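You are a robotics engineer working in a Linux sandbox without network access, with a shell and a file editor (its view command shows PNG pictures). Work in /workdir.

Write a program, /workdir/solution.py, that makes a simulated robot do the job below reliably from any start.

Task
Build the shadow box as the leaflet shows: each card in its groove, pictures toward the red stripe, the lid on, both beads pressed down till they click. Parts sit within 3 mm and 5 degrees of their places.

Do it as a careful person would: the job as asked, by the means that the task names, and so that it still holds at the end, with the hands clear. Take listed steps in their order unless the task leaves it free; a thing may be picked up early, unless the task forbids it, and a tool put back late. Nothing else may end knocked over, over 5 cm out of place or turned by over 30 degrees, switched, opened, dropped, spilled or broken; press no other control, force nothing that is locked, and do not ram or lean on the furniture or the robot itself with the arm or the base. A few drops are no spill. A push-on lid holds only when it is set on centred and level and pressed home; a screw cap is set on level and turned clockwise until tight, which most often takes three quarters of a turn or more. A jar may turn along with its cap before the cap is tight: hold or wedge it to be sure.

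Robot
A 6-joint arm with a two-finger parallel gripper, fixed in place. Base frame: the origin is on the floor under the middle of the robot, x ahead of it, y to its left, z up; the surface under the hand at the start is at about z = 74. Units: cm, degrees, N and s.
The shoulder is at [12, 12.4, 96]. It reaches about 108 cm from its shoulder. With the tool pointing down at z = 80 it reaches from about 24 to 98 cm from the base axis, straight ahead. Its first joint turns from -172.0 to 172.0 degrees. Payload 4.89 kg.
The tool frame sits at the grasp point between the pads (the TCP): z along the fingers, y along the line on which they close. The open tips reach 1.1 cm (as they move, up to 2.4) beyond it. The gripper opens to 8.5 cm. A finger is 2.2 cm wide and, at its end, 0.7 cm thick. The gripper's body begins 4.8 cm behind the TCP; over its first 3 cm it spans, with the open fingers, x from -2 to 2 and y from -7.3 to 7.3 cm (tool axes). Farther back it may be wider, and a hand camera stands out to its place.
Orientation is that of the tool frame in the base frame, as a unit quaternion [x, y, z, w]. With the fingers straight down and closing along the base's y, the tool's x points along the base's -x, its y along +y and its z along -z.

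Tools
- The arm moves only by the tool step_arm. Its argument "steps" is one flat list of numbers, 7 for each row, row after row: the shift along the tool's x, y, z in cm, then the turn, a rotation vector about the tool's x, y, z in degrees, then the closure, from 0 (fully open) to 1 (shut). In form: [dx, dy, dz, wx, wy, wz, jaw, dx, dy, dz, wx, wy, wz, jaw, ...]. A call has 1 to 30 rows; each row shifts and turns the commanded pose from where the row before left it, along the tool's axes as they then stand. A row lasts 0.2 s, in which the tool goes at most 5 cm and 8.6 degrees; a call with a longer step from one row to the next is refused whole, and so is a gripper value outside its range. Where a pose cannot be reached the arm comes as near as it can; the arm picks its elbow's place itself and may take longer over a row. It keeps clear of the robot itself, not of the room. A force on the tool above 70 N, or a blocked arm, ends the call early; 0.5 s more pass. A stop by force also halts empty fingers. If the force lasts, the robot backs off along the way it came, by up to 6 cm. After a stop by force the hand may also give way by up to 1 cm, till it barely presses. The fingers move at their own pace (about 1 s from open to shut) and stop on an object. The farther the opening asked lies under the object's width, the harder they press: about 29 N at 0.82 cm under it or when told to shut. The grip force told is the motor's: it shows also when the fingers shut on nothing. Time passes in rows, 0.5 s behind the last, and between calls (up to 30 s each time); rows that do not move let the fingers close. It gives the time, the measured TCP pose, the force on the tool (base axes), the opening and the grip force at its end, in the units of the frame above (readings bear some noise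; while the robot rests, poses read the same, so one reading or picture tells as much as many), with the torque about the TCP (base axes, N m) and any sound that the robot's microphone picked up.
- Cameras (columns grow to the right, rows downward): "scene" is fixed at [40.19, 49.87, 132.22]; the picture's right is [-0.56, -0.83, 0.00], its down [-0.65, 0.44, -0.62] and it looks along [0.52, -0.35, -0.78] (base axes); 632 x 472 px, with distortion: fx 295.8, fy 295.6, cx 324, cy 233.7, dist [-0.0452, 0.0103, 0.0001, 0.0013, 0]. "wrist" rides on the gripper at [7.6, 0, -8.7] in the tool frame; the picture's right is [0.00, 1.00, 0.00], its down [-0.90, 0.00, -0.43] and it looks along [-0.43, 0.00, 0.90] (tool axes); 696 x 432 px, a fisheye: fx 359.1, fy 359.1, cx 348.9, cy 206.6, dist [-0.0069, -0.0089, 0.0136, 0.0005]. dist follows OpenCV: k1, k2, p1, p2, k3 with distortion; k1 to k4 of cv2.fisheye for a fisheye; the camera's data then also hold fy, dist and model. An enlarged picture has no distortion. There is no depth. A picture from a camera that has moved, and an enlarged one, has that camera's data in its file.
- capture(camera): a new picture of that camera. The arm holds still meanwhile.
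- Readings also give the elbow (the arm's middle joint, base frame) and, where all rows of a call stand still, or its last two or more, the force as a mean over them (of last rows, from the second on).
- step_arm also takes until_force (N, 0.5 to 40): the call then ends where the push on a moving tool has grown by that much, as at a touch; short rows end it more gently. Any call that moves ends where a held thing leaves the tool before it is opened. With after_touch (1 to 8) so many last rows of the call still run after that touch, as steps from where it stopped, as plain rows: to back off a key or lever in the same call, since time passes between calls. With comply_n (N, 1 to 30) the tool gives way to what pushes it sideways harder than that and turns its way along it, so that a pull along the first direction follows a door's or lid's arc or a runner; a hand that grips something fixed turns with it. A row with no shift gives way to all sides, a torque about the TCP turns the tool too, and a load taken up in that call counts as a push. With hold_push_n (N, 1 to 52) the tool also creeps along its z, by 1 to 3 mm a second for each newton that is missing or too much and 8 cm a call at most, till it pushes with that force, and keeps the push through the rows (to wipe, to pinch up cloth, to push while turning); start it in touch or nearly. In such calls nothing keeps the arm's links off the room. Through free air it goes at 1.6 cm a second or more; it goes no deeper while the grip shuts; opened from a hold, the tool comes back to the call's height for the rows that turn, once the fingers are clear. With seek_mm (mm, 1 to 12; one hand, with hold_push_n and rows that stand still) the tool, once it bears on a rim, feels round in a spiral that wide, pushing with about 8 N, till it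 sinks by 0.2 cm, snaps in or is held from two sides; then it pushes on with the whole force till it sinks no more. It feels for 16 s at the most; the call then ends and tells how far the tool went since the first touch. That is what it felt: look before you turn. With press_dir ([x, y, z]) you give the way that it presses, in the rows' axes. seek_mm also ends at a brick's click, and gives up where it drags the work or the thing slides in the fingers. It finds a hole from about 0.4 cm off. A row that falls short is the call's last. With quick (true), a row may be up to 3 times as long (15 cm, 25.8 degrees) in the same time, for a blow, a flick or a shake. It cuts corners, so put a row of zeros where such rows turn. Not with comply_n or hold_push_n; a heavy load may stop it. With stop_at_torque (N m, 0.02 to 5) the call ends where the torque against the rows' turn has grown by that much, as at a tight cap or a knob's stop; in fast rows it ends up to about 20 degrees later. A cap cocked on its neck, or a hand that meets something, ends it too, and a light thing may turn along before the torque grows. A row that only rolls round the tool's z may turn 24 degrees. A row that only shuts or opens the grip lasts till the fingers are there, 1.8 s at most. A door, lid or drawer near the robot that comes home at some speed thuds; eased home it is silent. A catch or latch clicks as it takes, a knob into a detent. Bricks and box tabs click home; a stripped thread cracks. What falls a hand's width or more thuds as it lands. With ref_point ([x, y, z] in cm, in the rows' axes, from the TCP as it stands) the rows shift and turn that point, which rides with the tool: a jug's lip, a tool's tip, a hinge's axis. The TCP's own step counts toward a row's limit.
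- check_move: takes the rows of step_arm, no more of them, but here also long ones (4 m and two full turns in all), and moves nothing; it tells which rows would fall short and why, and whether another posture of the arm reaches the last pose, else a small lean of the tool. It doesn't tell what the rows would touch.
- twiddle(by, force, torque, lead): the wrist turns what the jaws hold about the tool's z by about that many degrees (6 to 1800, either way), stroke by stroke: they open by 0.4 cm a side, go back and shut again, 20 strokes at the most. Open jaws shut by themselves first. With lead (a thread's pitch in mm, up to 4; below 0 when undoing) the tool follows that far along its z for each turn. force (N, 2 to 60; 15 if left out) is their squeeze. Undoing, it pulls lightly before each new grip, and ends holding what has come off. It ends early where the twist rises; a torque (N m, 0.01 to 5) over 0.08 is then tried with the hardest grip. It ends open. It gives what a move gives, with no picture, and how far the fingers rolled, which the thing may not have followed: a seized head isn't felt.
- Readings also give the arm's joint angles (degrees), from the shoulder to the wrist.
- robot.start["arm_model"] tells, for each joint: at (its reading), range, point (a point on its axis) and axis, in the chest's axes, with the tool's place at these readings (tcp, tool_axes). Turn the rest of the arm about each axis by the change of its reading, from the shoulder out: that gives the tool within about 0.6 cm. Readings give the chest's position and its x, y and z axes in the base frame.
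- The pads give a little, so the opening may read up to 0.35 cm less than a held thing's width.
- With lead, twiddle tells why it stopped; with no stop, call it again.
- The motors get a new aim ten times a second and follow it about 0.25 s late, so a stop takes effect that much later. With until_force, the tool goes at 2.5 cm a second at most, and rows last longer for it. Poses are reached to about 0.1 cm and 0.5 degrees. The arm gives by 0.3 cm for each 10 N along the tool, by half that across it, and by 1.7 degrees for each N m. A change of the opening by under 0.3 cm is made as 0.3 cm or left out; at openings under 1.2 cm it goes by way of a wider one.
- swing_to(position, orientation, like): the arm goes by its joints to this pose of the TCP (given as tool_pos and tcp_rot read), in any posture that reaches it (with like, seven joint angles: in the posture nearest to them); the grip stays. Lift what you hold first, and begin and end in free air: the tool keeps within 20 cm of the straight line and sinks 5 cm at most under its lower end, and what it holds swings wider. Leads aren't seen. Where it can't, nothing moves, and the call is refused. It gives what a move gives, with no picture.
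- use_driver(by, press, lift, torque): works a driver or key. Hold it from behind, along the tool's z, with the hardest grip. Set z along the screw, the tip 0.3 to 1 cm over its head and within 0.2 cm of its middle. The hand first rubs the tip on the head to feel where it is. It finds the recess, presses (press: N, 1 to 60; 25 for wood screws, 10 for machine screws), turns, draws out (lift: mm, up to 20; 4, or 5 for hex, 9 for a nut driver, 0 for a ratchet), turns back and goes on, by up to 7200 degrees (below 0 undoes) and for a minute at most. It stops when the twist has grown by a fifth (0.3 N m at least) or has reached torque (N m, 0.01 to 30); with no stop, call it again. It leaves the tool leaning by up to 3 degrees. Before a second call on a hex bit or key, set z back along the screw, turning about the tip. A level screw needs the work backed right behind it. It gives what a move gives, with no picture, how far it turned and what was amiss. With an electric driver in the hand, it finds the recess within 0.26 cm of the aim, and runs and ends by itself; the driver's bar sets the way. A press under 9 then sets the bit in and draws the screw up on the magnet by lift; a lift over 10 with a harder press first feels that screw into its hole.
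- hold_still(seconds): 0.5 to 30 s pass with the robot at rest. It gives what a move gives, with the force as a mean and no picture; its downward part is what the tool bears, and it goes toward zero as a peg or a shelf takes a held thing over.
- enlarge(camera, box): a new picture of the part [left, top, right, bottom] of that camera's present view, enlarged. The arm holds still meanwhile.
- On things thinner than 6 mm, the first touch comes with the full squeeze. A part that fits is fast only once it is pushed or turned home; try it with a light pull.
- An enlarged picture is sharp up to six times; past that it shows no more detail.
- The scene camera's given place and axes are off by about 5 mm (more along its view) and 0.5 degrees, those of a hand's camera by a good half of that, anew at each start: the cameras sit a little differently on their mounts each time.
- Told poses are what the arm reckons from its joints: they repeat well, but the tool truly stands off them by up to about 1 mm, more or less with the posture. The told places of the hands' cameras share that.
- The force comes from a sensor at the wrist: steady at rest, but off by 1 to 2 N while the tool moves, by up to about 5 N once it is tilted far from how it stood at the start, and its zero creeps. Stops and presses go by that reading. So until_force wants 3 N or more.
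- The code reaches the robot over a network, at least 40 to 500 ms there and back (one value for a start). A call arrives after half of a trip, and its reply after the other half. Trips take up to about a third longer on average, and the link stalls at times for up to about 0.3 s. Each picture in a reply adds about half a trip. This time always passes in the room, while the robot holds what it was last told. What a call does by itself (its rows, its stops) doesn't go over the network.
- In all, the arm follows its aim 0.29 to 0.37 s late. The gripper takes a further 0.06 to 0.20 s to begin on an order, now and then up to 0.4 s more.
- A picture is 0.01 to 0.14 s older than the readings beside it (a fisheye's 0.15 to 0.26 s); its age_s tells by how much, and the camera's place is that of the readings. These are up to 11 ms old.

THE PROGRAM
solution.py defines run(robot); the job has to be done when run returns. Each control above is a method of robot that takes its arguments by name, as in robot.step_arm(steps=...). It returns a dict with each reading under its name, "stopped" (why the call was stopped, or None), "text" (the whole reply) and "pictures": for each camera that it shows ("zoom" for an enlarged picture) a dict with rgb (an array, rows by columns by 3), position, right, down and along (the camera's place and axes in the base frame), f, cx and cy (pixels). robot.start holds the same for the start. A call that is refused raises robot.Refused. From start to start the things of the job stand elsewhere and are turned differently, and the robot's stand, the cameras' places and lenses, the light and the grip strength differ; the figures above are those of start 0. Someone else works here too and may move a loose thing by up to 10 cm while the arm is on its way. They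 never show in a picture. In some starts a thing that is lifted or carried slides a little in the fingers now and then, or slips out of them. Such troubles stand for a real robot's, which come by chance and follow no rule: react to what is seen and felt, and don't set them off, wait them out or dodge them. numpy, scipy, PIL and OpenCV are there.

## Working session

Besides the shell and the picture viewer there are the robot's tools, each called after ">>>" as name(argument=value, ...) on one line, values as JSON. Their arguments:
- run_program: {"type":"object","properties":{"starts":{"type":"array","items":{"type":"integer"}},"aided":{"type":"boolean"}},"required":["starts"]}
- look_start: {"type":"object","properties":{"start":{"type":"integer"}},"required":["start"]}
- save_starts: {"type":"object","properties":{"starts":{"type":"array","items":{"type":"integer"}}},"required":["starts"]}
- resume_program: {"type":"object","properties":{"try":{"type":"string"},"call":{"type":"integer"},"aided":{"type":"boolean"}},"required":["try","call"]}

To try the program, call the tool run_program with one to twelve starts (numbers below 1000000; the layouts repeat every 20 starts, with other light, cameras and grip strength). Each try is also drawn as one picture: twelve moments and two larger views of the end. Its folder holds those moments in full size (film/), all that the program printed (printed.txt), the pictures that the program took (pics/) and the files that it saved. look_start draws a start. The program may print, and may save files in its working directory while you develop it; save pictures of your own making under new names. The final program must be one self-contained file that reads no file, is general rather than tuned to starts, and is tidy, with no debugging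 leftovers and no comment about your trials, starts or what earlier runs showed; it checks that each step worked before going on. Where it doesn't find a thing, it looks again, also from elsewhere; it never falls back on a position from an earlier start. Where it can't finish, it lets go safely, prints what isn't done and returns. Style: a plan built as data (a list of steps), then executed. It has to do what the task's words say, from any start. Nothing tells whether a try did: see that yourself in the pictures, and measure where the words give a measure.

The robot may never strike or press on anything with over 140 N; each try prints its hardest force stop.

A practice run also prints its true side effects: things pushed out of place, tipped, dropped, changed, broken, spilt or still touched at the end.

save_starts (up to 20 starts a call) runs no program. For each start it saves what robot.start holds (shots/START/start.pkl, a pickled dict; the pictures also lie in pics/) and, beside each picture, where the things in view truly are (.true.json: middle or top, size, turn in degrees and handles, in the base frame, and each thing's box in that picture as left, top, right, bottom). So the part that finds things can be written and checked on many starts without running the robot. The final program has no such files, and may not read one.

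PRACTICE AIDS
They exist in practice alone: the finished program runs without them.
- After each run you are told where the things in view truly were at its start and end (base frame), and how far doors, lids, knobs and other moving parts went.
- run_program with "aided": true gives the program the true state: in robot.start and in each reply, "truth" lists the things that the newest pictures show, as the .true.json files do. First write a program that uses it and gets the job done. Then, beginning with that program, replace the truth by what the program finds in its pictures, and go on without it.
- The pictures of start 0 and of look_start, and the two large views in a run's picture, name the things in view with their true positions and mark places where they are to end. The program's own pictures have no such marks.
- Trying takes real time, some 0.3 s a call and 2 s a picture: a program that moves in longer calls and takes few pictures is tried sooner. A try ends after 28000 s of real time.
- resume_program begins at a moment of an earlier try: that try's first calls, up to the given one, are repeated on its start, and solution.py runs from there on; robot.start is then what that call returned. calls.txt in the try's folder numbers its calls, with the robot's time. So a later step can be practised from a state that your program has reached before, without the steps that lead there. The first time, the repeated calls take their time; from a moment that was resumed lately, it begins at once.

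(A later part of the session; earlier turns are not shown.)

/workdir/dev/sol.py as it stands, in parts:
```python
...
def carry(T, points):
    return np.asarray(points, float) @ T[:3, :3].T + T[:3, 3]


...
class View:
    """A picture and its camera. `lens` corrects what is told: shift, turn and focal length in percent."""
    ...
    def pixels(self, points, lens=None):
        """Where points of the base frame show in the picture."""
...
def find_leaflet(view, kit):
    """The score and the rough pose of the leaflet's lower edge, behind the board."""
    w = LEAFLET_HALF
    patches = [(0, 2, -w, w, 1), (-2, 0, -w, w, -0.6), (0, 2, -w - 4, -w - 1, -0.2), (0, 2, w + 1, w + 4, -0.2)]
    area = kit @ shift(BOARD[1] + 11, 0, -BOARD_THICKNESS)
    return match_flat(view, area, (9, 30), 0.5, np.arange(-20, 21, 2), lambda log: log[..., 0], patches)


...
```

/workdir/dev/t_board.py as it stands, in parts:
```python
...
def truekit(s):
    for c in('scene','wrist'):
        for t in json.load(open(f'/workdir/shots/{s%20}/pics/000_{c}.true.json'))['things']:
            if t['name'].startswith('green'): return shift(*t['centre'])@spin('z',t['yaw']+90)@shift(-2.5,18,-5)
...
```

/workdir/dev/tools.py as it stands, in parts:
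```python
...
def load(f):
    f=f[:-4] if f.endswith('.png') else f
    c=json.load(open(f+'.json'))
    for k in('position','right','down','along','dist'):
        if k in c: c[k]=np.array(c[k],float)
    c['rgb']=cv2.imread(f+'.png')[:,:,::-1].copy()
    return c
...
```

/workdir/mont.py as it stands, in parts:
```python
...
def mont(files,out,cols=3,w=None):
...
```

```bash
cd /workdir && cat src/00_head.py src/10_geometry.py src/20_models.py
```

```text
"""Builds the shadow box: six cards into their grooves, the lid on, both beads pressed home.

Lengths are in cm, angles in degrees, poses are 4 x 4 matrices. The kit's frame has its origin on the
board under the middle of the case, x away from the red stripe, y to the left and z up.
"""
import cv2
import numpy as np
from numpy.linalg import inv
from scipy.spatial.transform import Rotation

# ---------------------------------------------------------------- the kit's and the hand's measures

TABLE_Z = 74.0
BOARD_THICKNESS = 1.05
BOARD = (-9.5, 15.5, -42.0, 42.0)
CASE_HALF = (6.2, 8.1)
CASE_FLOOR, CASE_TOP = 1.6, 11.8
GROOVE_PITCH = 1.9
PEG_Y, PEG_TOP = 7.3, 13.4
CARD_HALF, CARD_HEIGHT, CARD_THICKNESS = 6.4, 10.0, 0.2
STANDS = [(11.5, 29.0), (11.5, -18.0), (2.5, 21.0), (2.5, -18.0), (-6.5, 18.0), (-6.5, -18.0)]
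LID_THICKNESS, KNOB_RADIUS, KNOB_TOP = 0.6, 1.1, 3.1
LEAFLET_HALF, LEAFLET_DEPTH, LEAFLET_HEIGHT = 21.0, 19.3, 26.5

SHOULDER_OFFSET = 12.7
FULL_OPENING = 8.5
TIP = 2.4
CAMERA_PLACE, CAMERA_PITCH = (7.62, 0.0, -8.68), 25.44


class Trouble(Exception):
    """A step didn't work; it may be tried again."""


# ---------------------------------------------------------------- poses and shapes

def shift(x=0.0, y=0.0, z=0.0):
    T = np.eye(4)
    T[:3, 3] = x, y, z
    return T


def nudge(v):
    """The pose of a shift v[:3] and a rotation vector v[3:6] in degrees."""
    T = shift(*v[:3])
    T[:3, :3] = cv2.Rodrigues(np.radians(np.asarray(v[3:6], float)))[0]
    return T


def spin(axis, degrees):
    return nudge(degrees * np.eye(6)[3 + "xyz".index(axis)])


def step_between(A, B):
    """The six numbers v with A @ nudge(v) == B."""
    D = inv(A) @ B
    return np.r_[D[:3, 3], Rotation.from_matrix(D[:3, :3]).as_rotvec(degrees=True)]


def carry(T, points):
    return np.asarray(points, float) @ T[:3, :3].T + T[:3, 3]


def framed(axes, position):
    """The pose with these three axes, made exactly square."""
    u, _, vt = np.linalg.svd(np.transpose(axes))
    T = shift(*position)
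    T[:3, :3] = u @ vt
    return T


def pointing_down(heading, lean=0.0):
    """Fingers down and the camera's side toward `heading`; the hand leans to that side by `lean`."""
    return spin("z", heading) @ spin("x", 180) @ spin("y", -lean)


def heading_of(T):
    return np.degrees(np.arctan2(T[1, 0], T[0, 0]))


def tilt_of(T):
    return np.degrees(np.arccos(np.clip(T[2, 2], -1, 1)))


def prism(outline, axis, low, high):
    """Edges and bounding planes (normal, offset) of a convex outline drawn out along an axis."""
    n = len(outline)
    corners = np.zeros((2, n, 3))
    corners[:, :, [i for i in range(3) if i != axis]] = outline
    corners[:, :, axis] = [[min(low, high)], [max(low, high)]]
    following = np.roll(corners, -1, axis=1)
    edges = np.concatenate([np.stack(corners, 1), np.stack([corners, following], 2).reshape(-1, 2, 3)])
    along = np.eye(3)[axis]
    normals = np.cross(along, following[0] - corners[0])
    normals /= np.linalg.norm(normals, axis=1)[:, None]
    normals *= np.sign(normals[0] @ (corners[0, 0] - corners[0].mean(0)))
    normals = np.vstack([normals, along, -along])
    return edges, np.c_[normals, (corners.reshape(-1, 3) @ normals.T).max(0)]


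def block(x0, x1, y0, y1, z0, z1):
    return prism([(x0, y0), (x1, y0), (x1, y1), (x0, y1)], 2, z0, z1)


def ring(x, y, z, radius, n=16):
    a = np.linspace(0, 2 * np.pi, n + 1)
    points = np.c_[np.cos(a), np.sin(a), 0 * a] * radius / np.cos(np.pi / n) + (x, y, z)
    return np.stack([points[:-1], points[1:]], 1)


def moved_solids(T, solids):
    return [np.c_[s[:, :3] @ T[:3, :3].T, s[:, 3] + s[:, :3] @ T[:3, :3].T @ T[:3, 3]] for s in solids]


def distance_to(solids, points):
    """A lower bound of each point's distance from the nearest solid; below zero inside."""
    return np.min([(points @ s[:, :3].T - s[:, 3]).max(-1) for s in solids], axis=0)


def hidden(points, eye, solids):
    """Which points have one of the solids between them and the eye."""
    covered = np.zeros(len(points), bool)
    for s in solids:
        rate = (eye - points) @ s[:, :3].T
        rate[np.abs(rate) < 1e-9] = 1e-9
        t = -(points @ s[:, :3].T - s[:, 3] + 0.012) / rate
        covered |= np.where(rate < 0, t, 0).max(1) < np.where(rate > 0, t, 1).min(1)
    return covered


class Shape:
    """Points along a thing's edges, and the convex solids that it is made of."""

    def __init__(self, edges, solids, spacing):
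        points, tangents = [], []
        for a, b in np.concatenate(edges):
            length = np.linalg.norm(b - a)
            n = max(1, int(length / spacing))
            points.append(a + np.outer((np.arange(n) + 0.5) / n, b - a))
            tangents.append(np.tile((b - a) / length, (n, 1)))
        self.points, self.tangents, self.solids = np.vstack(points), np.vstack(tangents), solids

    @classmethod
    def of(cls, parts, spacing):
        return cls([p[0] for p in parts], [p[1] for p in parts], spacing)


def case_shape():
    (wide, long), floor, top = CASE_HALF, CASE_FLOOR, CASE_TOP
    parts = [block(-wide, wide, -long, long, 0, floor)]
    for side in (1, -1):
        wall = [(6.48, floor), (long, floor), (long, top - 0.24), (long - 0.15, top), (6.63, top), (6.48, top - 0.24)]
        parts.append(prism([(side * y, z) for y, z in wall], 0, -wide, wide))
        for i in range(-3, 4):
            a, b = np.clip(i * GROOVE_PITCH + np.array([-0.8, 0.8]), -6.15, 6.15)
            rib = [(a, floor), (b, floor), (b, top - 0.38), (b - 0.25, top), (a + 0.25, top), (a, top - 0.38)]
            parts.append(prism(rib, 1, side * 5.88, side * 6.48))
    return Shape.of(parts, 0.35)


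def lid_shape():
    (wide, long), top = CASE_HALF, LID_THICKNESS
    edges = [block(-wide, wide, -long, long, 0, top)[0]]
    solids = [block(-wide, wide, -1.3, 1.3, 0, top)[1], block(-1.2, 1.2, -1.2, 1.2, 0, KNOB_TOP)[1]]
    for side in (1, -1):
        edges += [block(-5, 5, side * 1.3, side * 5.6, 0, top)[0], ring(0, side * PEG_Y, top, 0.405)]
        solids += [block(side * 5, side * wide, -long, long, 0, top)[1],
                   block(-wide, wide, side * 5.6, side * long, 0, top)[1]]
    return Shape(edges, solids, 0.25)


def leaflet_shape():
    """Its origin is the middle of the printed face's lower edge."""
    side = [(0, 0), (LEAFLET_DEPTH, 0), (LEAFLET_DEPTH / 2, LEAFLET_HEIGHT)]
    return Shape.of([prism(side, 1, -LEAFLET_HALF, LEAFLET_HALF)], 0.7)


def pads_shape():
    """The light side faces of the shut pads, in the tool's frame."""
    x, inner, outer, root, end = 1.1, 0.072, 0.565, -1.24, 2.1
    edges = [[(x, side * y, root + 0.1), (x, side * y, end - 0.1)] for side in (1, -1) for y in (inner, outer)]
    edges += [[(x, side * (inner + 0.05), z), (x, side * (outer - 0.05), z)] for side in (1, -1) for z in (root, end)]
    return Shape([np.array(edges)], [], 0.05)


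def tip_reach(opening):
    return TIP - 1.3 * (opening / FULL_OPENING) ** 3


def finger_solids(opening):
    """What the fingers hide from the hand's camera, in the tool's frame."""
    half, tip = opening / 2, tip_reach(opening)
    solids = [block(-4, 2.4, -4, 4, -9, -4.3)[1]]
    for side in (1, -1):
        solids += [block(-1.2, 1.2, side * (half - 0.1), side * (half + 1.5), tip - 4.2, tip + 0.1)[1],
                   block(-2.1, 2.1, side * (half - 1.2), side * (half + 3.4), -8, tip - 3.7)[1]]
    return solids


CASE, LID, LEAFLET, PADS = case_shape(), lid_shape(), leaflet_shape(), pads_shape()
BOARD_SHAPE = Shape.of([block(*BOARD, -BOARD_THICKNESS, 0)], 0.8)
MOUNT = shift(*CAMERA_PLACE) @ spin("y", -CAMERA_PITCH) @ spin("z", 90)
```

```bash
cd /workdir && cat src/30_vision.py
```

```text
# ---------------------------------------------------------------- pictures

class View:
    """A picture and its camera. `lens` corrects what is told: shift, turn and focal length in percent."""

    def __init__(self, picture, opening=None, lens=np.zeros(7)):
        self.picture, self.lens = picture, lens
        self.told = framed([picture[k] for k in ("right", "down", "along")], picture["position"])
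        self.fingers = [] if opening is None else finger_solids(opening)
        self.log = cv2.GaussianBlur(np.log(picture["rgb"].astype(np.float32) + 20), (0, 0), 0.8)
        self.size = np.array(self.log.shape[1::-1])

    @property
    def pose(self):
        return self.told @ nudge(self.lens)

    @property
    def tool(self):
        return self.told @ inv(MOUNT)

    def pixels(self, points, lens=None):
        """Where points of the base frame show in the picture."""
        lens, p = self.lens if lens is None else lens, self.picture
        x, y, z = np.moveaxis(carry(inv(self.told @ nudge(lens)), points), -1, 0)
        z = np.maximum(z, 1e-3)
        a, b, d = x / z, y / z, p.get("dist")
        r2 = a * a + b * b + 1e-12
        if d is not None and p["model"] == "fisheye":
            t = np.arctan(np.sqrt(r2))
            k = t * np.polyval([*d[3::-1], 1], t * t) / np.sqrt(r2)
            a, b = a * k, b * k
        elif d is not None:
            k = np.polyval([d[4], d[1], d[0], 1], np.minimum(r2, 3))
            a, b = (a * k + 2 * d[2] * a * b + d[3] * (r2 + 2 * a * a),
                    b * k + 2 * d[3] * a * b + d[2] * (r2 + 2 * b * b))
        gain = 1 + lens[6] / 100
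        return np.stack([p["cx"] + gain * p["f"] * a, p["cy"] + gain * p.get("fy", p["f"]) * b], -1)

    def sees(self, points, solids=()):
        """Which points lie in the picture, behind neither the fingers nor the solids."""
        uv = self.pixels(points)
        seen = np.all((uv > 3) & (uv < self.size - 4), axis=1)
        cover = moved_solids(self.tool, self.fingers) + list(solids)
        seen[seen] = ~hidden(points[seen], self.pose[:3, 3], cover)
        return seen

    def sample(self, uv):
        """The logarithm of the colour at a two-dimensional array of pixel places."""
        return cv2.remap(self.log, uv.astype(np.float32), None, cv2.INTER_LINEAR, borderMode=cv2.BORDER_REPLICATE)

    def edges_near(self, points, tangents, radius):
        """For each point of an edge: the picture's edge beside it, its normal, and whether there is one."""
        uv = self.pixels(points)
        along = self.pixels(points + 0.01 * tangents) - uv
        length = np.linalg.norm(along, axis=1)
        along /= length[:, None] + 1e-12
        normal = along[:, ::-1] * (-1, 1)
        offsets = np.arange(-radius - 1, radius + 1.01, 0.5)
        line = uv[:, None] + offsets[:, None] * normal[:, None]
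        profile = np.mean([self.sample(line + t * along[:, None]) for t in (-3, -1.5, 0, 1.5, 3)], axis=0)
        slope = np.linalg.norm(profile[:, 2:] - profile[:, :-2], axis=2)
        before, here, after = slope[:, :-2], slope[:, 1:-1], slope[:, 2:]
        peaks, offsets = np.where((here > before) & (here >= after), here, 0), offsets[2:-2]
        weight = np.minimum(peaks, 0.15) * np.exp(-(offsets / radius) ** 2)
        best = np.arange(len(uv)), weight.argmax(1)
        fine = 0.25 * (before[best] - after[best]) / np.minimum(before[best] - 2 * here[best] + after[best], -1e-6)
        end_on = length < 0.002 * self.picture["f"] / np.linalg.norm(points - self.told[:3, 3], axis=1)
        return uv + (offsets[best[1]] + fine)[:, None] * normal, normal, (peaks[best] > 0.035) & ~end_on


def solve(residuals, x, prior, spread, steps=4):
    """Gauss-Newton steps that let outliers count little; x is drawn to `prior` by its `spread`."""
    for _ in range(steps):
        r = residuals(x)
        J = np.stack([(residuals(x + d) - r) / 1e-3 for d in 1e-3 * np.eye(len(x))], 1)
        weight, pull = 0.1 / (1 + r * r), 1 / np.square(spread)
        x = x - np.linalg.solve(J.T @ (J * weight[:, None]) + np.diag(pull), J.T @ (r * weight) + pull * (x - prior))
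    return x


def fit_edges(terms, spread, radii, lens_of=None, cover=()):
    """Lays shapes on the edges of pictures. A term is (view, shape, the shape's pose as a function of x).

    Returns x and, for each term, the share of its visible points that have an edge right at them.
    """
    x = np.zeros(len(spread))
    lens_of = lens_of or (lambda x: None)
    for radius in radii:
        matches = []
        for view, shape, pose_of in terms:
            view.lens = view.lens if lens_of(x) is None else lens_of(x)
            T = pose_of(x)
            seen = view.sees(carry(T, shape.points), moved_solids(T, shape.solids) + list(cover))
            if seen.sum() < 8:
                return x, [0.0] * len(terms)
            uv, normal, found = view.edges_near(carry(T, shape.points[seen]), shape.tangents[seen] @ T[:3, :3].T, radius)
            matches.append((view, pose_of, shape.points[seen][found], uv[found], normal[found], seen.sum()))

        def gaps(x):
            return [((view.pixels(carry(pose_of(x), points), lens_of(x)) - uv) * normal).sum(1)
                    for view, pose_of, points, uv, normal, _ in matches]

        x = solve(lambda x: np.concatenate(gaps(x)) * 4 / radius, x, 0, spread, steps=3)
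    return x, [np.sum(np.abs(g) < 1) / m[-1] for g, m in zip(gaps(x), matches)]


def fit_pose(views, shape, guess, spread, radii, cover=()):
    """The pose of one shape near a guess, and how well the worst of the views bears it out."""
    def pose_of(x):
        return guess @ nudge(x)
    x, support = fit_edges([(view, shape, pose_of) for view in views], spread, radii, cover=cover)
    return pose_of(x), min(support)


def match_flat(view, area, reach, cell, headings, feature, patches, cover=()):
    """Searches the plane of the pose `area`, within `reach` (x, y) of it, for a pattern of rectangles.

    A patch is (x0, x1, y0, y1, weight); the weighted means of the feature are summed. Returns score and pose.
    """
    margin = np.abs(np.array(patches)[:, :4]).max() + cell
    half = int((np.hypot(*reach) + margin) / cell)
    n, pad = 2 * half + 1, int(margin / cell)
    grid = np.dstack([*np.meshgrid(*[np.arange(-half, half + 1) * cell] * 2, indexing="ij"), np.zeros((n, n))])
    points = carry(area, grid)
    seen = view.sees(points.reshape(-1, 3), cover).reshape(n, n)
    if not seen.any():
        return 0.0, area
    values = feature(view.sample(view.pixels(points)))
    values = np.where(seen, values - np.median(values[seen]), 0).astype(np.float32)
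    inner, best = grid[pad:n - pad, pad:n - pad], (-np.inf, area)
    for heading in headings:
        sums = cv2.integral(cv2.warpAffine(values, cv2.getRotationMatrix2D((half, half), -heading, 1), (n, n)))
        score = 0
        for *bounds, weight in patches:
            i0, i1, j0, j1 = np.round(np.array(bounds) / cell + 0.5).astype(int) + pad
            window = [[sums[i:i + n - 2 * pad, j:j + n - 2 * pad] for j in (j0, j1)] for i in (i0, i1)]
            score += weight * (window[1][1] - window[1][0] - window[0][1] + window[0][0]) / ((i1 - i0) * (j1 - j0))
        score[np.any(np.abs(carry(spin("z", heading), inner)[..., :2]) > reach, axis=2)] = -np.inf
        at = np.unravel_index(score.argmax(), score.shape)
        if score[at] > best[0]:
            best = score[at], area @ spin("z", heading) @ shift(*inner[at])
    return best


def redness(log):
    return log[..., 0] - log[..., 1]


def find_board(view):
    """The score and the rough pose of the light board on the table; its back is the side away from the robot."""
    x0, x1, y0, y1 = BOARD
    wide = (x1 - x0) / 2
    patches = [(-wide, wide, y0, y1, 1), (-wide - 3, -wide, y0, y1, -0.35), (wide, wide + 3, y0, y1, -0.35),
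               (-wide, wide, y0 - 3, y0, -0.15), (-wide, wide, y1, y1 + 3, -0.15)]

    def wood(log):
        return np.minimum(redness(log), np.percentile(redness(view.log), 80)) + 0.15 * log[..., 1].clip(4.5, 5.3)

    area = shift(45, 0, TABLE_Z + BOARD_THICKNESS)
    score, pose = match_flat(view, area, (50, 85), 1.0, np.arange(-90, 90, 2), wood, patches)
    if pose[:2, 0] @ pose[:2, 3] < 0:
        pose = pose @ spin("z", 180)
    return score, pose @ shift(wide - x1)


def find_leaflet(view, kit):
    """The score and the rough pose of the leaflet's lower edge, behind the board."""
    w = LEAFLET_HALF
    patches = [(0, 2, -w, w, 1), (-2, 0, -w, w, -0.6), (0, 2, -w - 4, -w - 1, -0.2), (0, 2, w + 1, w + 4, -0.2)]
    area = kit @ shift(BOARD[1] + 11, 0, -BOARD_THICKNESS)
    return match_flat(view, area, (9, 30), 0.5, np.arange(-20, 21, 2), lambda log: log[..., 0], patches)


def find_lid(view, area, reach, cover):
    """The score and the rough pose of the dark lid with its two windows."""
    wide, long = CASE_HALF
    patches = [(-5, 5, -1.3, 1.3, 0.2)]
    for s in (1, -1):
        patches += [(*sorted((s * 5, s * wide)), -long, long, 0.2), (-wide, wide, *sorted((s * 5.6, s * long)), 0.2),
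                    (-4.6, 4.6, *sorted((s * 1.7, s * 5.2)), -0.25),
                    (*sorted((s * (wide + 0.3), s * (wide + 1.5))), -long, long, -0.125),
                    (-wide, wide, *sorted((s * (long + 0.3), s * (long + 1.5))), -0.125)]

    def dark_wood(log):
        return np.minimum(redness(log), 0.5) - 0.4 * np.maximum(log[..., 1], 3.9)

    return match_flat(view, area, reach, 0.3, np.arange(-90, 90, 4), dark_wood, patches, cover)
```

```bash
cd /workdir && cat src/50_arm.py src/60_job.py dev/dbg.py
```

```text
# ---------------------------------------------------------------- the arm

class Chain:
    """The arm's joints, to tell beforehand whether and in which posture a path can be followed."""

    def __init__(self, start):
        model = start["arm_model"]
        chest = framed(start["chest axes"], start["chest position"])
        self.used = np.flatnonzero(np.any(model["axis"], axis=1))
        self.rest, self.limits = np.array(model["at"])[self.used], np.array(model["range"])[self.used]
        self.points = carry(chest, np.array(model["point"])[self.used])
        self.axes = np.array(model["axis"])[self.used] @ chest[:3, :3].T
        self.tool = chest @ framed(model["tool_axes"], model["tcp"])

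    def posture(self, joints):
        """The tool's pose, and a point and the direction of each joint's axis."""
        T, points, axes = np.eye(4), [], []
        for point, axis, turn in zip(self.points, self.axes, joints - self.rest):
            points.append(carry(T, point))
            axes.append(T[:3, :3] @ axis)
            T = T @ nudge([*point, *axis * turn]) @ shift(*-point)
        return T @ self.tool, np.array(points), np.array(axes)

    def reach(self, target, joints):
        """The joint angles for a pose near the given ones, or None."""
        for _ in range(8):
            T, points, axes = self.posture(joints)
            error = (step_between(T, target).reshape(2, 3) @ T[:3, :3].T).ravel()
            if np.abs(error).max() < 0.05:
                inside = np.all((joints > self.limits[:, 0] + 4) & (joints < self.limits[:, 1] - 4))
                return joints if inside else None
            J = np.vstack([np.radians(np.cross(axes, T[:3, 3] - points)).T, axes.T])
            joints = joints + np.linalg.solve(J.T @ J + 1e-3 * np.eye(6), J.T @ error)
        return None

    def follow(self, path, joints):
        """The joint angles along a path, or None where it leaves the reach or whips a joint round."""
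        postures = []
        for target in path:
            before, joints = joints, self.reach(target, joints)
            if joints is None or np.abs(joints - before).max() > 25:
                return None
            postures.append(joints)
        return postures

    def wrist_points(self, joints):
        """Points along the forearm and the wrist."""
        points = self.posture(joints)[1][2:]
        return np.concatenate([np.linspace(a, b, 5) for a, b in zip(points, points[1:])])


def line(A, B, stride, turn=7.5):
    """Poses from A (left out) to B on a straight line. The hand twists the way that spares its last joint."""
    def split(T):
        arm = np.degrees(np.arctan2(T[1, 3], T[0, 3]) - np.arcsin(SHOULDER_OFFSET / max(np.hypot(*T[:2, 3]), 20)))
        twist = np.degrees(np.arctan2(T[1, 0] + T[0, 1], T[0, 0] - T[1, 1]))
        return np.r_[T[:3, 3], arm + (twist - arm) % 360, step_between(pointing_down(twist), T)[3:]]

    a, b = split(A), split(B)
    if np.linalg.norm(step_between(A, B)[3:]) < 20:
        b[3] = a[3] + (b[3] - a[3] + 180) % 360 - 180
    n = int(max(np.linalg.norm((b - a)[:3]) / stride, np.linalg.norm((b - a)[3:]) / turn)) + 1
    return [shift(*v[:3]) @ pointing_down(v[3]) @ nudge([0, 0, 0, *v[4:]]) for v in np.linspace(a, b, n + 1)[1:]]


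def route(A, B, height):
    """Poses from A to B: straight up to the height, across, and straight down."""
    corners = [A] + [shift(z=max(0, height - T[2, 3])) @ T for T in (A, B)] + [B]
    return [T for P, Q, stride in zip(corners, corners[1:], (2.5, 3.5, 2.5)) if not np.allclose(P, Q)
            for T in line(P, Q, stride)]


class Arm:
    """Moves the tool through poses, works the fingers and takes the pictures."""

    def __init__(self, robot):
        self.robot, self.reading, self.chain = robot, robot.start, Chain(robot.start)
        self.jaw, self.lens, self.offset = 0.0, np.zeros(7), np.zeros(3)

    @property
    def pose(self):
        return framed(Rotation.from_quat(self.reading["tcp_rot"]).as_matrix().T, self.reading["tool_pos"] + self.offset)

    @property
    def joints(self):
        return np.array(self.reading["joint angles"])[self.chain.used]

    @property
    def opening(self):
        return self.reading["gripper_width"]

    @property
    def force(self):
        return np.array(self.reading.get("mean force", self.reading["force"]))

    def follow(self, path, **options):
        """Runs through the poses. Returns why the robot stopped early, or None."""
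        poses = [self.pose] + list(path)
        rows = [[*step_between(A, B), self.jaw] for A, B in zip(poses, poses[1:])]
        for i in range(0, len(rows), 30):
            self.reading = self.robot.step_arm(steps=np.ravel(rows[i:i + 30]).tolist(), **options)
            if self.reading["stopped"]:
                return self.reading["stopped"]
        return None

    def travel(self, target, height):
        path = route(self.pose, target, height)
        if self.chain.follow(path, self.joints) is None:
            raise Trouble("the arm can't get there")
        stop = self.follow(path)
        if stop:
            raise Trouble(f"stopped on the way: {stop}")

    def slide(self, target, stride=1.5, **options):
        return self.follow(line(self.pose, target, stride), **options)

    def rise(self, by, stride=1.5):
        return self.slide(shift(z=by) @ self.pose, stride)

    def lower(self, by, stride, force):
        """Goes straight down until something resists. Returns whether it did."""
        return bool(self.slide(shift(z=-by) @ self.pose, stride, until_force=force))

    def settle(self, target, point, tolerance=0.025):
        """Brings the tool to a pose, and then a point of it (tool's frame) exactly to its place."""
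        self.slide(target, 1.0)
        for _ in range(3):
            error = carry(target, point) - carry(self.pose, point)
            if np.linalg.norm(error) < tolerance:
                break
            self.slide(shift(*error) @ self.pose)

    def open_to(self, opening):
        self.jaw = float(np.clip(1 - opening / FULL_OPENING, 0, 1))
        self.follow([self.pose] * 3)

    def rest(self, seconds=0.5):
        self.reading = self.robot.hold_still(seconds=seconds)

    def look(self, box=None):
        """A picture of the hand's camera, or of a part of its view."""
        self.rest()
        if box is None:
            picture = self.robot.capture(camera="wrist")["pictures"]["wrist"]
        else:
            picture = self.robot.enlarge(camera="wrist", box=[int(v) for v in box])["pictures"]["zoom"]
        view = View(picture, self.opening, self.lens)
        self.offset = view.tool[:3, 3] - self.reading["tool_pos"]
        return view

    def look_at(self, points, margin=8):
        """An enlarged picture that takes in these points."""
        whole = View(self.robot.start["pictures"]["wrist"], lens=self.lens)
        whole.told = self.pose @ MOUNT
        uv = whole.pixels(np.reshape(points, (-1, 3)))
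        half = np.minimum(max(np.ptp(uv, axis=0).max() / 2 + margin, 30), whole.size.min() / 2)
        middle = np.clip((uv.min(0) + uv.max(0)) / 2, half, whole.size - half)
        return self.look([*middle - half, *middle + half])

    def look_from_room(self):
        return View(self.robot.capture(camera="scene")["pictures"]["scene"])


# ---------------------------------------------------------------- the job

CASE_CORNERS = block(-CASE_HALF[0], CASE_HALF[0], -CASE_HALF[1], CASE_HALF[1], 0, CASE_TOP)[0][:4].reshape(-1, 3)
CASE_BOX = (199, 0, 499, 300)
CARD_GRIP = 1.4


def groove_x(groove):
    """Grooves count from the back, 0 to 5."""
    return (2.5 - groove) * GROOVE_PITCH


class Job:
    def __init__(self, robot):
        self.arm = Arm(robot)
        self.kit = None

    def go(self, pose, height):
        self.arm.travel(pose, self.kit[2, 3] + height)

    def survey(self):
        arm = self.arm
        view = View(arm.robot.start["pictures"]["scene"])
        score, self.kit = find_board(view)
        self.kit, support = fit_pose([view], BOARD_SHAPE, self.kit, [3, 3, .01, .01, .01, 3], (8, 5, 3, 2))
        self.go(self.kit @ shift(-12, 0, 38) @ pointing_down(180), 38)
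        view = arm.look()
        self.kit, support = fit_pose([view], BOARD_SHAPE, self.kit, [3, 3, .3, .01, .01, 3], (20, 12, 8, 5, 3))
        log('board', support)
        self.kit, support = fit_pose([view], CASE, self.kit, [.5, .5, .3, .01, .01, 1], (4, 3, 2))
        log('case', support)
        arm.look((120, 0, 576, 260))
        self.calibrate()

    def calibrate(self):
        arm, views = self.arm, []
        for x, heading, lean in ((-13, 180, 35), (0, 270, 0), (0, 90, 0)):
            self.go(self.kit @ shift(x, 0, 22) @ pointing_down(heading, lean), 22)
            views.append(arm.look(CASE_BOX))
        arm.open_to(0)
        pads = arm.look((290, 235, 410, 355))
        pads.fingers = []
        start = self.kit

        def kit_of(x):
            return start @ nudge([*x[7:10], 0, 0, x[10]])

        terms = [(view, CASE, kit_of) for view in views]
        spread = [0.3] * 3 + [0.3] * 3 + [0.6] + [1] * 4
        x, support = fit_edges(terms, spread, (14, 10, 7, 5, 3, 2), lambda x: x[:7])
        log('calibration', x, support)
        arm.lens, self.kit = x[:7], kit_of(x)

    def track_case(self, view, cover=()):
        kit, support = fit_pose([view], CASE, self.kit, [.3, .3, .3, .02, .02, .5], (7, 5, 3, 2), cover)
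        log('track', step_between(self.kit, kit), support)
        self.kit = kit

    def card(self, stand, groove):
        arm = self.arm
        grasp = shift(z=CARD_HEIGHT + TIP - CARD_GRIP) @ pointing_down(90)
        foot = carry(inv(grasp), [0, 0, 0])
        place = self.kit @ shift(*STANDS[stand])
        self.go(shift(z=8) @ place @ grasp, 20)
        arm.open_to(2.0)
        arm.look(CASE_BOX)
        arm.slide(shift(z=2) @ place @ grasp)
        arm.settle(shift(z=2) @ place @ grasp, [0, 0, TIP])
        log('down', arm.lower(2, 0.5, 5))
        arm.open_to(0)
        log('gripped', arm.opening, arm.force)
        arm.look((290, 20, 410, 140))
        log('rise', arm.rise(3.5, 0.7), arm.opening)
        seat = shift(groove_x(groove), 0, CASE_FLOOR)
        above = CASE_TOP - CASE_FLOOR + 0.5
        self.go(shift(z=above) @ self.kit @ seat @ grasp, 26.5)
        self.track_case(arm.look(CASE_BOX))
        arm.look((290, 20, 410, 140))
        arm.look((290, 200, 410, 320))
        arm.settle(shift(z=above) @ self.kit @ seat @ grasp, foot)
        for by, stride in ((1.5, 0.15), (above - 2, 0.5), (0.8, 0.08)):
            stop = arm.lower(by, stride, 4)
            log('insert', stop, step_between(self.kit @ seat, arm.pose @ inv(grasp)), arm.force, arm.reading['stopped'])
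            if stop:
                break
        arm.open_to(0.8)
        arm.rise(3, 0.7)
        arm.look(CASE_BOX)


def run(robot):
    job = Job(robot)
    job.survey()
    for i in range(6):
        job.card(i, i)


# ======== DEBUG
np.set_printoptions(precision=3, suppress=True, linewidth=200)
_LOG = open('log.txt', 'w')
def log(*a):
    print(*[round(float(v), 3) if isinstance(v, (float, np.floating)) else np.array(v) if isinstance(v, list) and v and not isinstance(v[0], str) else v for v in a], file=_LOG, flush=True)
class _Spy:
    def __init__(s, r):
        s._r = r; s.start = r.start; s.Refused = r.Refused; s.n = 0; s.seen = {}; s.k = 0; s.last = r.start
    def __getattr__(s, name):
        f = getattr(s._r, name)
        def g(**kw):
            r = f(**kw); s.n += 1
            if name in ('capture', 'enlarge'):
                s.k += 1
                log(f'   [{s.n}] PIC {s.k}', name, kw.get('box', kw['camera']), 'w', s.last['gripper_width'])
                for t in r.get('truth', []):
                    key = (t['name'], tuple(t['centre']), t['yaw'], t['tilt'])
                    if key not in s.seen:
                        s.seen[key] = 1
                        T = Rotation.from_quat(s.last['tcp_rot']).as_matrix().T @ (np.array(t['centre']) - s.last['tool_pos'])
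                        if s.k > 1: log('      truth', *key, *(('in tool', T) if np.linalg.norm(T) < 9 else ()))
            elif name != 'check_move':
                s.last = r
                extra = [l for l in r['text'].split('\n') if l.split(':')[0] not in ('t', 'tool_pos', 'tcp_rot', 'force', 'mean force', 'wrist_torque', 'gripper_width', 'finger_force', 'joint angles', 'elbow', 'chest position', 'chest axes') and not l.startswith('joints allow')]
                if extra or r['stopped']: log(f'   [{s.n}] t={r["t"]}', name, r['stopped'], extra, r['force'], r['gripper_width'], [k for k in r if k not in s.start and k != 'mean force' and not k.startswith('joints allow')])
            return r
        return g
_run = run
def run(robot):
    try: _run(_Spy(robot))
    except Exception:
        import traceback; log(traceback.format_exc()); print('EXC')
```

```bash
cd /workdir && ls runs runs/007_start0 && ls runs/007_start0/pics | head -80 && cat dev/tools.py dev/t_cal.py dev/t_board.py mont.py
```

```text
runs:
002_start1
003_start0
004_start0
005_start1
005_start10
005_start13
005_start16
005_start17
005_start19
005_start2
005_start3
005_start4
005_start5
005_start7
005_start8
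006_start0
006_start11
006_start4
006_start9
007_start0
007_start9

runs/007_start0:
calls.txt
film
film.png
log.txt
pics
printed.txt
solution.py
000_scene.json
000_scene.png
000_wrist.json
000_wrist.png
004_wrist.json
004_wrist.png
006_zoom.json
006_zoom.png
009_zoom.json
009_zoom.png
013_zoom.json
013_zoom.png
017_zoom.json
017_zoom.png
020_zoom.json
020_zoom.png
025_zoom.json
025_zoom.png
036_zoom.json
036_zoom.png
041_zoom.json
041_zoom.png
043_zoom.json
043_zoom.png
045_zoom.json
045_zoom.png
059_zoom.json
059_zoom.png
064_zoom.json
064_zoom.png
075_zoom.json
075_zoom.png
080_zoom.json
080_zoom.png
082_zoom.json
082_zoom.png
084_zoom.json
084_zoom.png
098_zoom.json
098_zoom.png
102_zoom.json
102_zoom.png
113_zoom.json
113_zoom.png
118_zoom.json
118_zoom.png
120_zoom.json
120_zoom.png
122_zoom.json
122_zoom.png
135_zoom.json
135_zoom.png
140_zoom.json
140_zoom.png
150_zoom.json
150_zoom.png
154_zoom.json
154_zoom.png
157_zoom.json
157_zoom.png
159_zoom.json
159_zoom.png
171_zoom.json
171_zoom.png
176_zoom.json
176_zoom.png
186_zoom.json
186_zoom.png
190_zoom.json
190_zoom.png
192_zoom.json
192_zoom.png
194_zoom.json
194_zoom.png
207_zoom.json
207_zoom.png
211_zoom.json
211_zoom.png
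221_zoom.json
221_zoom.png
import json,sys,numpy as np,cv2
sys.path.insert(0,'/workdir'); sys.path.insert(0,'/workdir/dev')
from base import project
def load(f):
    f=f[:-4] if f.endswith('.png') else f
    c=json.load(open(f+'.json'))
    for k in('position','right','down','along','dist'):
        if k in c: c[k]=np.array(c[k],float)
    c['rgb']=cv2.imread(f+'.png')[:,:,::-1].copy()
    return c
def ray(c,u,v):
    d=c['right']*(u-c['cx'])/c['f']+c['down']*(v-c['cy'])/c['f']+c['along']; return d/np.linalg.norm(d)
def onplane(c,u,v,ax,val):
    d=ray(c,u,v); return c['position']+d*(val-c['position'][ax])/d[ax]
def tri(obs):
    A=np.zeros((3,3));b=np.zeros(3)
    for c,u,v in obs:
        d=ray(c,u,v);M=np.eye(3)-np.outer(d,d);A+=M;b+=M@c['position']
    return np.linalg.solve(A,b)
np.set_printoptions(precision=3,suppress=True,linewidth=150)
from tools import *
from sol import *
import sol,glob
from t_board import truekit
def cal(views,pads,K,usepads=True,free=False):
    def kit_of(x): return K@nudge([*x[7:10],0,0,x[10]])
    terms=[(v,CASE,kit_of) for v in views]
    spread=[0.3]*6+[0.6]+[1]*4
    x,sup=fit_edges(terms,spread,(14,10,7,5,3,2),lambda x:x[:7])
    return x,sup
def padfit(v):
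    # measure pad edges in the plane x=1.1
    T,s=fit_pose([v],PADS,v.tool,[.01,.1,.1,.3,.01,.01],(25,15,8,4,2))
    P=carry(T,PADS.points); uv,n,ok=v.edges_near(P,PADS.tangents@T[:3,:3].T,8)
    C=inv(v.tool)@v.pose; p=v.picture; g=1+v.lens[6]/100
    d=np.c_[(uv[:,0]-p['cx'])/p['f']/g,(uv[:,1]-p['cy'])/p['f']/g,np.ones(len(uv))]@C[:3,:3].T
    Q=C[:3,3]+d*((1.1-C[0,3])/d[:,0])[:,None]
    out=[]
    for y in(-.565,-.072,.072,.565):
        m=ok&(abs(PADS.points[:,1]-y)<1e-3)&(abs(PADS.tangents[:,2])>.9); out+=[*np.polyfit(Q[m,2],Q[m,1],1)*[57.3,1]]
    for z in(-1.24,2.1):
        m=ok&(abs(PADS.points[:,2]-z)<1e-3); out.append(np.median(Q[m,2]) if m.any() else np.nan)
    return np.array(out)
if __name__=='__main__':
  for run,idx,pi in[('006_start0',[0,1,2,3],7),('006_start0',[0,2,3],7),('007_start0',[1,2,3],4),('006_start4',[0,1,2,3],7),('006_start9',[0,1,2,3],7),('007_start9',[1,2,3],4),('006_start11',[0,1,2,3],7)]:
    fs=sorted(glob.glob(f'runs/{run}/pics/*zoom.png')); s=int(run.split('start')[1])
    views=[View(load(fs[i]),8.5) for i in idx]; K=truekit(s)@shift(z=-0.05)
    x,sup=cal(views,None,K); print(run,x,np.array(sup))
    print('      ',padfit(View(load(fs[pi]),None,x[:7])))
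from tools import *
from sol import *
import pickle,time
def truekit(s):
    for c in('scene','wrist'):
        for t in json.load(open(f'/workdir/shots/{s%20}/pics/000_{c}.true.json'))['things']:
            if t['name'].startswith('green'): return shift(*t['centre'])@spin('z',t['yaw']+90)@shift(-2.5,18,-5)
if __name__=='__main__':
  for s in range(20):
    d=pickle.load(open(f'shots/{s}/start.pkl','rb')); v=View(d['pictures']['scene']); t=time.time()
    sc,K=find_board(v); t=time.time()-t
    K2,sup=fit_pose([v],BOARD_SHAPE,K,[3,3,.01,.01,.01,3],(8,5,3,2))
    sl,L=find_leaflet(v,K2)
    print(s,round(sc,3),step_between(truekit(s),K)[[0,1,5]],step_between(truekit(s),K2)[[0,1,5]],round(sup,2),round(t,2),'leaf',round(sl,2),step_between(truekit(s),L@shift(9.65))[[0,1,5]])
import sys,cv2,numpy as np
def mont(files,out,cols=3,w=None):
    ims=[cv2.imread(f) if isinstance(f,str) else f for f in files]
    if w: ims=[cv2.resize(i,(w,int(i.shape[0]*w/i.shape[1])),interpolation=cv2.INTER_AREA if i.shape[1]>w else cv2.INTER_CUBIC) for i in ims]
    H=max(i.shape[0] for i in ims);W=max(i.shape[1] for i in ims)
    P=[]
    for i,f in zip(ims,files):
        c=np.zeros((H,W,3),np.uint8);c[:i.shape[0],:i.shape[1]]=i
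        if isinstance(f,str): cv2.putText(c,f.split('/')[-1][:-4],(3,14),0,0.45,(255,255,255),1)
        P.append(c)
    while len(P)%cols:P.append(P[0]*0)
    cv2.imwrite(out,np.vstack([np.hstack(P[i:i+cols]) for i in range(0,len(P),cols)]))
if __name__=='__main__':
    mont(sys.argv[4:],sys.argv[1],int(sys.argv[2]),int(sys.argv[3]) or None)
```

View /workdir/start0/pics/000_scene.png

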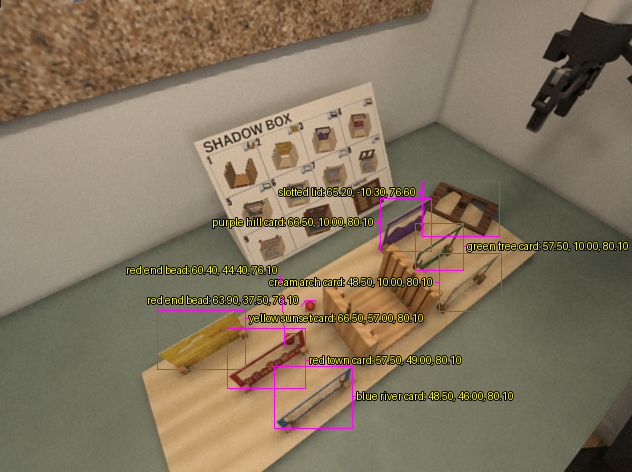

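```bash
cd /workdir && ls runs/00[2-4]*/pics | head -60; cat runs/007_start0/log.txt | head -60; cat shots/0/pics/000_scene.true.json | head -50
```

```text
runs/002_start1/pics:
000_scene.json
000_scene.png
000_wrist.json
000_wrist.png

runs/003_start0/pics:
000_scene.json
000_scene.png
000_wrist.json
000_wrist.png
001_zoom.json
001_zoom.png
002_zoom.json
002_zoom.png
003_zoom.json
003_zoom.png
004_zoom.json
004_zoom.png
005_zoom.json
005_zoom.png
006_zoom.json
006_zoom.png
007_zoom.json
007_zoom.png
009_wrist.json
009_wrist.png
012_wrist.json
012_wrist.png
014_wrist.json
014_wrist.png
017_wrist.json
017_wrist.png
019_wrist.json
019_wrist.png
024_wrist.json
024_wrist.png
025_zoom.json
025_zoom.png

runs/004_start0/pics:
000_scene.json
000_scene.png
000_wrist.json
000_wrist.png
005_wrist.json
005_wrist.png
006_zoom.json
006_zoom.png
007_zoom.json
007_zoom.png
008_zoom.json
008_zoom.png
009_zoom.json
009_zoom.png
012_wrist.json
012_wrist.png
013_zoom.json
013_zoom.png
014_zoom.json
   [3] PIC 1 capture wrist w 8.52
board 0.708
case 0.582
   [5] PIC 2 enlarge [120   0 576 260] w 8.52
   [8] PIC 3 enlarge [199   0 499 300] w 8.52
   [11] PIC 4 enlarge [199   0 499 300] w 8.52
      truth shadow box leaflet (87.2, 22.3, 87.3) -90.0 0
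   [14] PIC 5 enlarge [199   0 499 300] w 8.52
   [17] PIC 6 enlarge [290 235 410 355] w 0.0
calibration [-0.11   0.082 -0.068  0.241  0.005 -0.048 -0.097 -0.159  0.033  0.243  0.205] [0.894 0.798 0.805]
   [21] PIC 7 enlarge [199   0 499 300] w 2.0
down False
gripped 0.2 [-0.43 -0.29  0.14]
   [30] PIC 8 enlarge [290  20 410 140] w 0.2
rise None 0.2
   [34] PIC 9 enlarge [199   0 499 300] w 0.2
      truth yellow sunset card (59.7, 28.1, 92.4) -90.0 1 in tool [0.055 0.035 6.11 ]
track [ 0.021 -0.015 -0.009  0.002  0.01  -0.024] 0.758
   [36] PIC 10 enlarge [290  20 410 140] w 0.2
   [38] PIC 11 enlarge [290 200 410 320] w 0.2
insert False [-0.009  0.029  9.165 -0.083  0.072  0.106] [-0.5 -0.2  0.3] None
insert False [ 0.037  0.035  0.495 -0.002  0.153  0.106] [-0.3 -0.1  0.2] None
   [45] t=64.5 step_arm stopped in row 9: the force on the tool changed by as much as was asked; the commanded pose now lies on the row's line, as far along as the tool got ["stopped in row 9: the force on the tool changed by as much as was asked; the commanded pose now lies on the row's line, as far along as the tool got"] [-0.6  0.2  0.8] 0.2 ['stopped in row 9']
insert True [ 0.037  0.015  0.095 -0.002  0.153  0.106] [-0.6  0.2  0.8] stopped in row 9: the force on the tool changed by as much as was asked; the commanded pose now lies on the row's line, as far along as the tool got
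   [49] PIC 12 enlarge [199   0 499 300] w 0.8
      truth yellow sunset card (59.8, 28.1, 81.7) -90.0 0
   [53] PIC 13 enlarge [199   0 499 300] w 2.0
down False
gripped 0.2 [-0.25  0.51  0.26]
   [62] PIC 14 enlarge [290  20 410 140] w 0.2
rise None 0.2
   [66] PIC 15 enlarge [199   0 499 300] w 0.2
      truth purple hill card (57.8, 28.0, 92.2) -90.0 0 in tool [ 0.06 -0.03  6.17]
track [-0.008  0.009 -0.005 -0.     0.009  0.027] 0.714
   [68] PIC 16 enlarge [290  20 410 140] w 0.2
   [70] PIC 17 enlarge [290 200 410 320] w 0.2
insert False [-0.004  0.04   9.115 -0.002 -0.018 -0.003] [-0.5  0.1 -0.1] None
insert False [-0.031  0.049  0.435 -0.002 -0.018 -0.003] [-0.9 -0.1 -0.2] None
   [77] t=106.4 step_arm stopped in row 8: the force on the tool changed by as much as was asked; the commanded pose now lies on the row's line, as far along as the tool got ["stopped in row 8: the force on the tool changed by as much as was asked; the commanded pose now lies on the row's line, as far along as the tool got"] [-0.2  0.1  0.3] 0.2 ['stopped in row 8']
insert True [-0.011  0.009  0.095 -0.002 -0.018 -0.003] [-0.2  0.1  0.3] stopped in row 8: the force on the tool changed by as much as was asked; the commanded pose now lies on the row's line, as far along as the tool got
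   [81] PIC 18 enlarge [199   0 499 300] w 0.8
      truth yellow sunset card (59.7, 28.1, 81.7) -90.0 0
      truth purple hill card (57.8, 28.1, 81.7) -90.0 0
   [85] PIC 19 enlarge [199   0 499 300] w 2.0
down False
gripped 0.2 [-0.73  0.12  0.04]
   [94] PIC 20 enlarge [290  20 410 140] w 0.2
rise None 0.2
   [98] PIC 21 enlarge [199   0 499 300] w 0.2
      truth red town card (56.0, 28.0, 92.3) -90.0 0 in tool [ 0.079 -0.014  6.14 ]
track [-0.007 -0.017  0.002  0.     0.008  0.016] 0.686
   [100] PIC 22 enlarge [290  20 410 140] w 0.2
   [102] PIC 23 enlarge [290 200 410 320] w 0.2
insert False [ 0.082 -0.061  9.157 -0.083  0.217  0.062] [-1.2  0.3  0.1] None
insert False [ 0.063  0.046  0.507  0.322 -0.026 -0.019] [-0.6  0.   0.1] None
   [109] t=148.2 step_arm stopped in row 7: the force on the tool changed by as much as was asked; the commanded pose now lies on the row's line, as far along as the tool got ["stopped in row 7: the force on the tool changed by as much as was asked; the commanded pose now lies on the row's line, as far along as the tool got"] [-0.5  0.   0.3] 0.2 ['stopped in row 7']
insert True [ 0.073  0.026  0.147  0.322 -0.026 -0.019] [-0.5  0.   0.3] stopped in row 7: the force on the tool changed by as much as was asked; the commanded pose now lies on the row's line, as far along as the tool got
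   [113] PIC 24 enlarge [199   0 499 300] w 0.8
      truth red town card (56.0, 28.0, 81.7) -90.0 0
   [117] PIC 25 enlarge [199   0 499 300] w 2.0
{"time_s": 0.0, "things": [{"name": "yellow sunset card", "centre": [66.5, 57.0, 80.1], "size": [12.8, 0.2, 10.0], "yaw": -90.0, "tilt": 0, "foot_top_z": [75.1, 85.1], "box": [157, 310, 245, 369]}, {"name": "purple hill card", "centre": [66.5, 10.0, 80.1], "size": [12.8, 0.2, 10.0], "yaw": -90.0, "tilt": 0, "foot_top_z": [75.1, 85.1], "box": [380, 198, 431, 251]}, {"name": "red town card", "centre": [57.5, 49.0, 80.1], "size": [12.8, 0.2, 10.0], "yaw": -90.0, "tilt": 0, "foot_top_z": [75.1, 85.1], "box": [227, 328, 305, 388]}, {"name": "green tree card", "centre": [57.5, 10.0, 80.1], "size": [12.8, 0.2, 10.0], "yaw": -90.0, "tilt": 0, "foot_top_z": [75.1, 85.1], "box": [415, 223, 463, 270]}, {"name": "blue river card", "centre": [48.5, 46.0, 80.1], "size": [12.8, 0.2, 10.0], "yaw": -90.0, "tilt": 0, "foot_top_z": [75.1, 85.1], "box": [274, 366, 352, 428]}, {"name": "cream arch card", "centre": [48.5, 10.0, 80.1], "size": [12.8, 0.2, 10.0], "yaw": -90.0, "tilt": 0, "foot_top_z": [75.1, 85.1], "box": [439, 253, 501, 311]}, {"name": "slotted lid", "centre": [65.2, -10.3, 76.6], "size": [16.2, 12.4, 3.1], "yaw": -160.0, "tilt": 0, "foot_top_z": [75.1, 78.2], "box": [422, 181, 499, 236]}, {"name": "red end bead", "centre": [63.9, 37.5, 76.1], "size": [2.0, 2.0, 2.0], "yaw": 68.0, "tilt": 0, "foot_top_z": [75.1, 77.1], "box": [305, 300, 315, 311]}, {"name": "red end bead", "centre": [60.4, 44.4, 76.1], "size": [2.0, 2.0, 2.0], "yaw": -79.0, "tilt": 0, "foot_top_z": [75.1, 77.1], "box": [284, 333, 295, 345]}]}
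```

View /workdir/runs/007_start0/film.png

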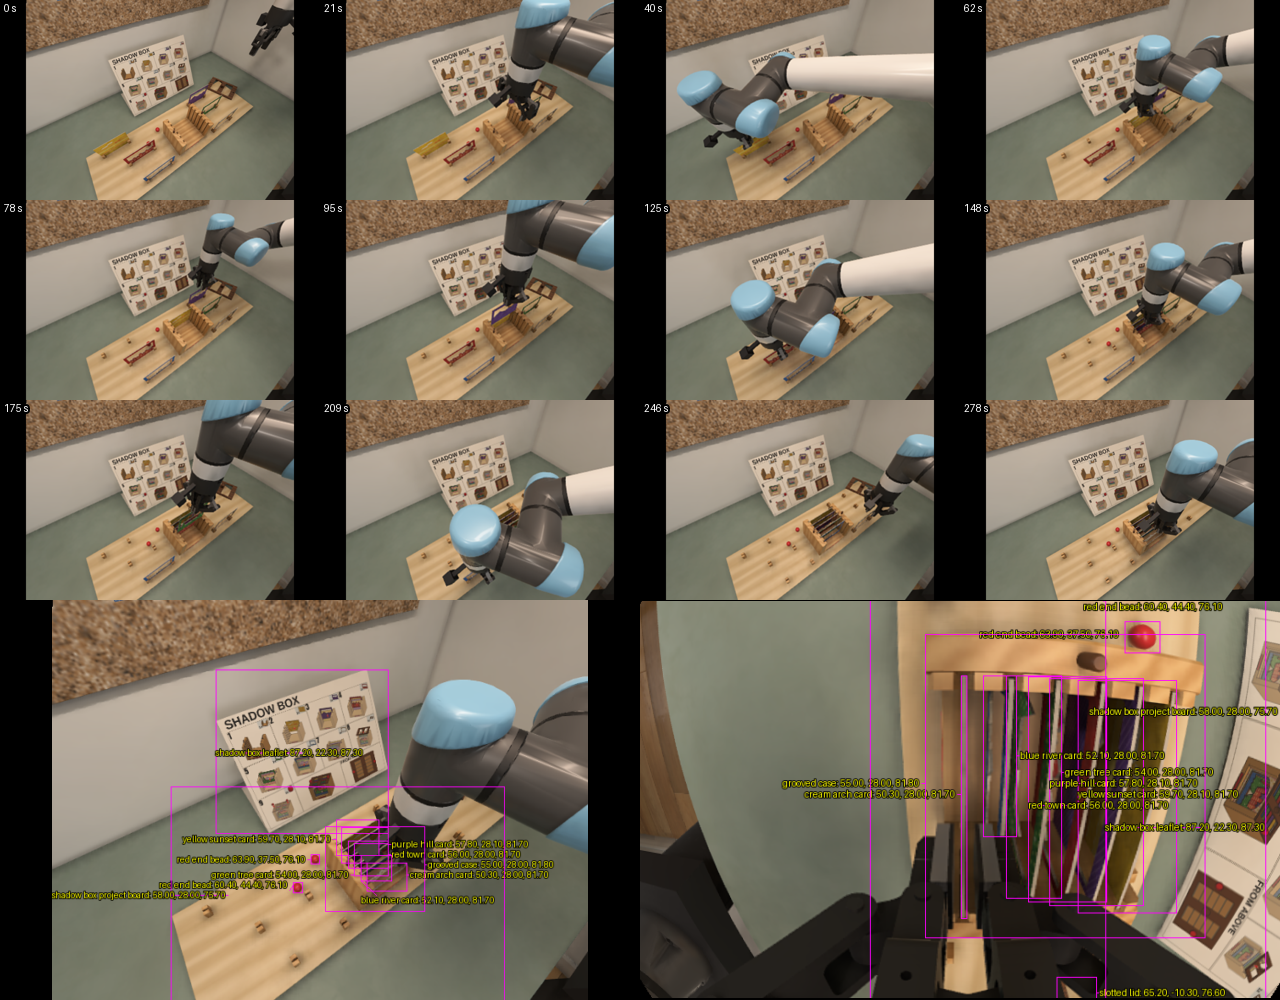

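```bash
cd /workdir && cat > dev/t_leaf.py <<'EOF'
from tools import *
from sol import *
import pickle
from mont import mont
ims=[]
for s in range(20):
    d=pickle.load(open(f'shots/{s}/start.pkl','rb')); v=View(d['pictures']['scene'])
    th=[t for t in json.load(open(f'shots/{s}/pics/000_scene.true.json'))['things']]
    from t_board import truekit
    K=truekit(s); sl,L=find_leaflet(v,K)
    P=carry(K,[[28,0,12]]); uv=v.pixels(P)[0].astype(int)
    im=cv2.copyMakeBorder(d['pictures']['scene']['rgb'][:,:,::-1],150,150,150,150,0)
    ims.append(im[uv[1]+150-100:uv[1]+150+100,uv[0]+150-130:uv[0]+150+130])
mont(ims,'pics/m.png',5,330)
EOF
python dev/t_leaf.py; ls runs/004_start0/pics | tail -30
```

```text
022_zoom.json
022_zoom.png
023_zoom.json
023_zoom.png
024_zoom.json
024_zoom.png
025_zoom.json
025_zoom.png
031_wrist.json
031_wrist.png
032_zoom.json
032_zoom.png
033_zoom.json
033_zoom.png
038_wrist.json
038_wrist.png
039_zoom.json
039_zoom.png
040_zoom.json
040_zoom.png
044_wrist.json
044_wrist.png
047_wrist.json
047_wrist.png
051_wrist.json
051_wrist.png
054_wrist.json
054_wrist.png
055_zoom.json
055_zoom.png
```

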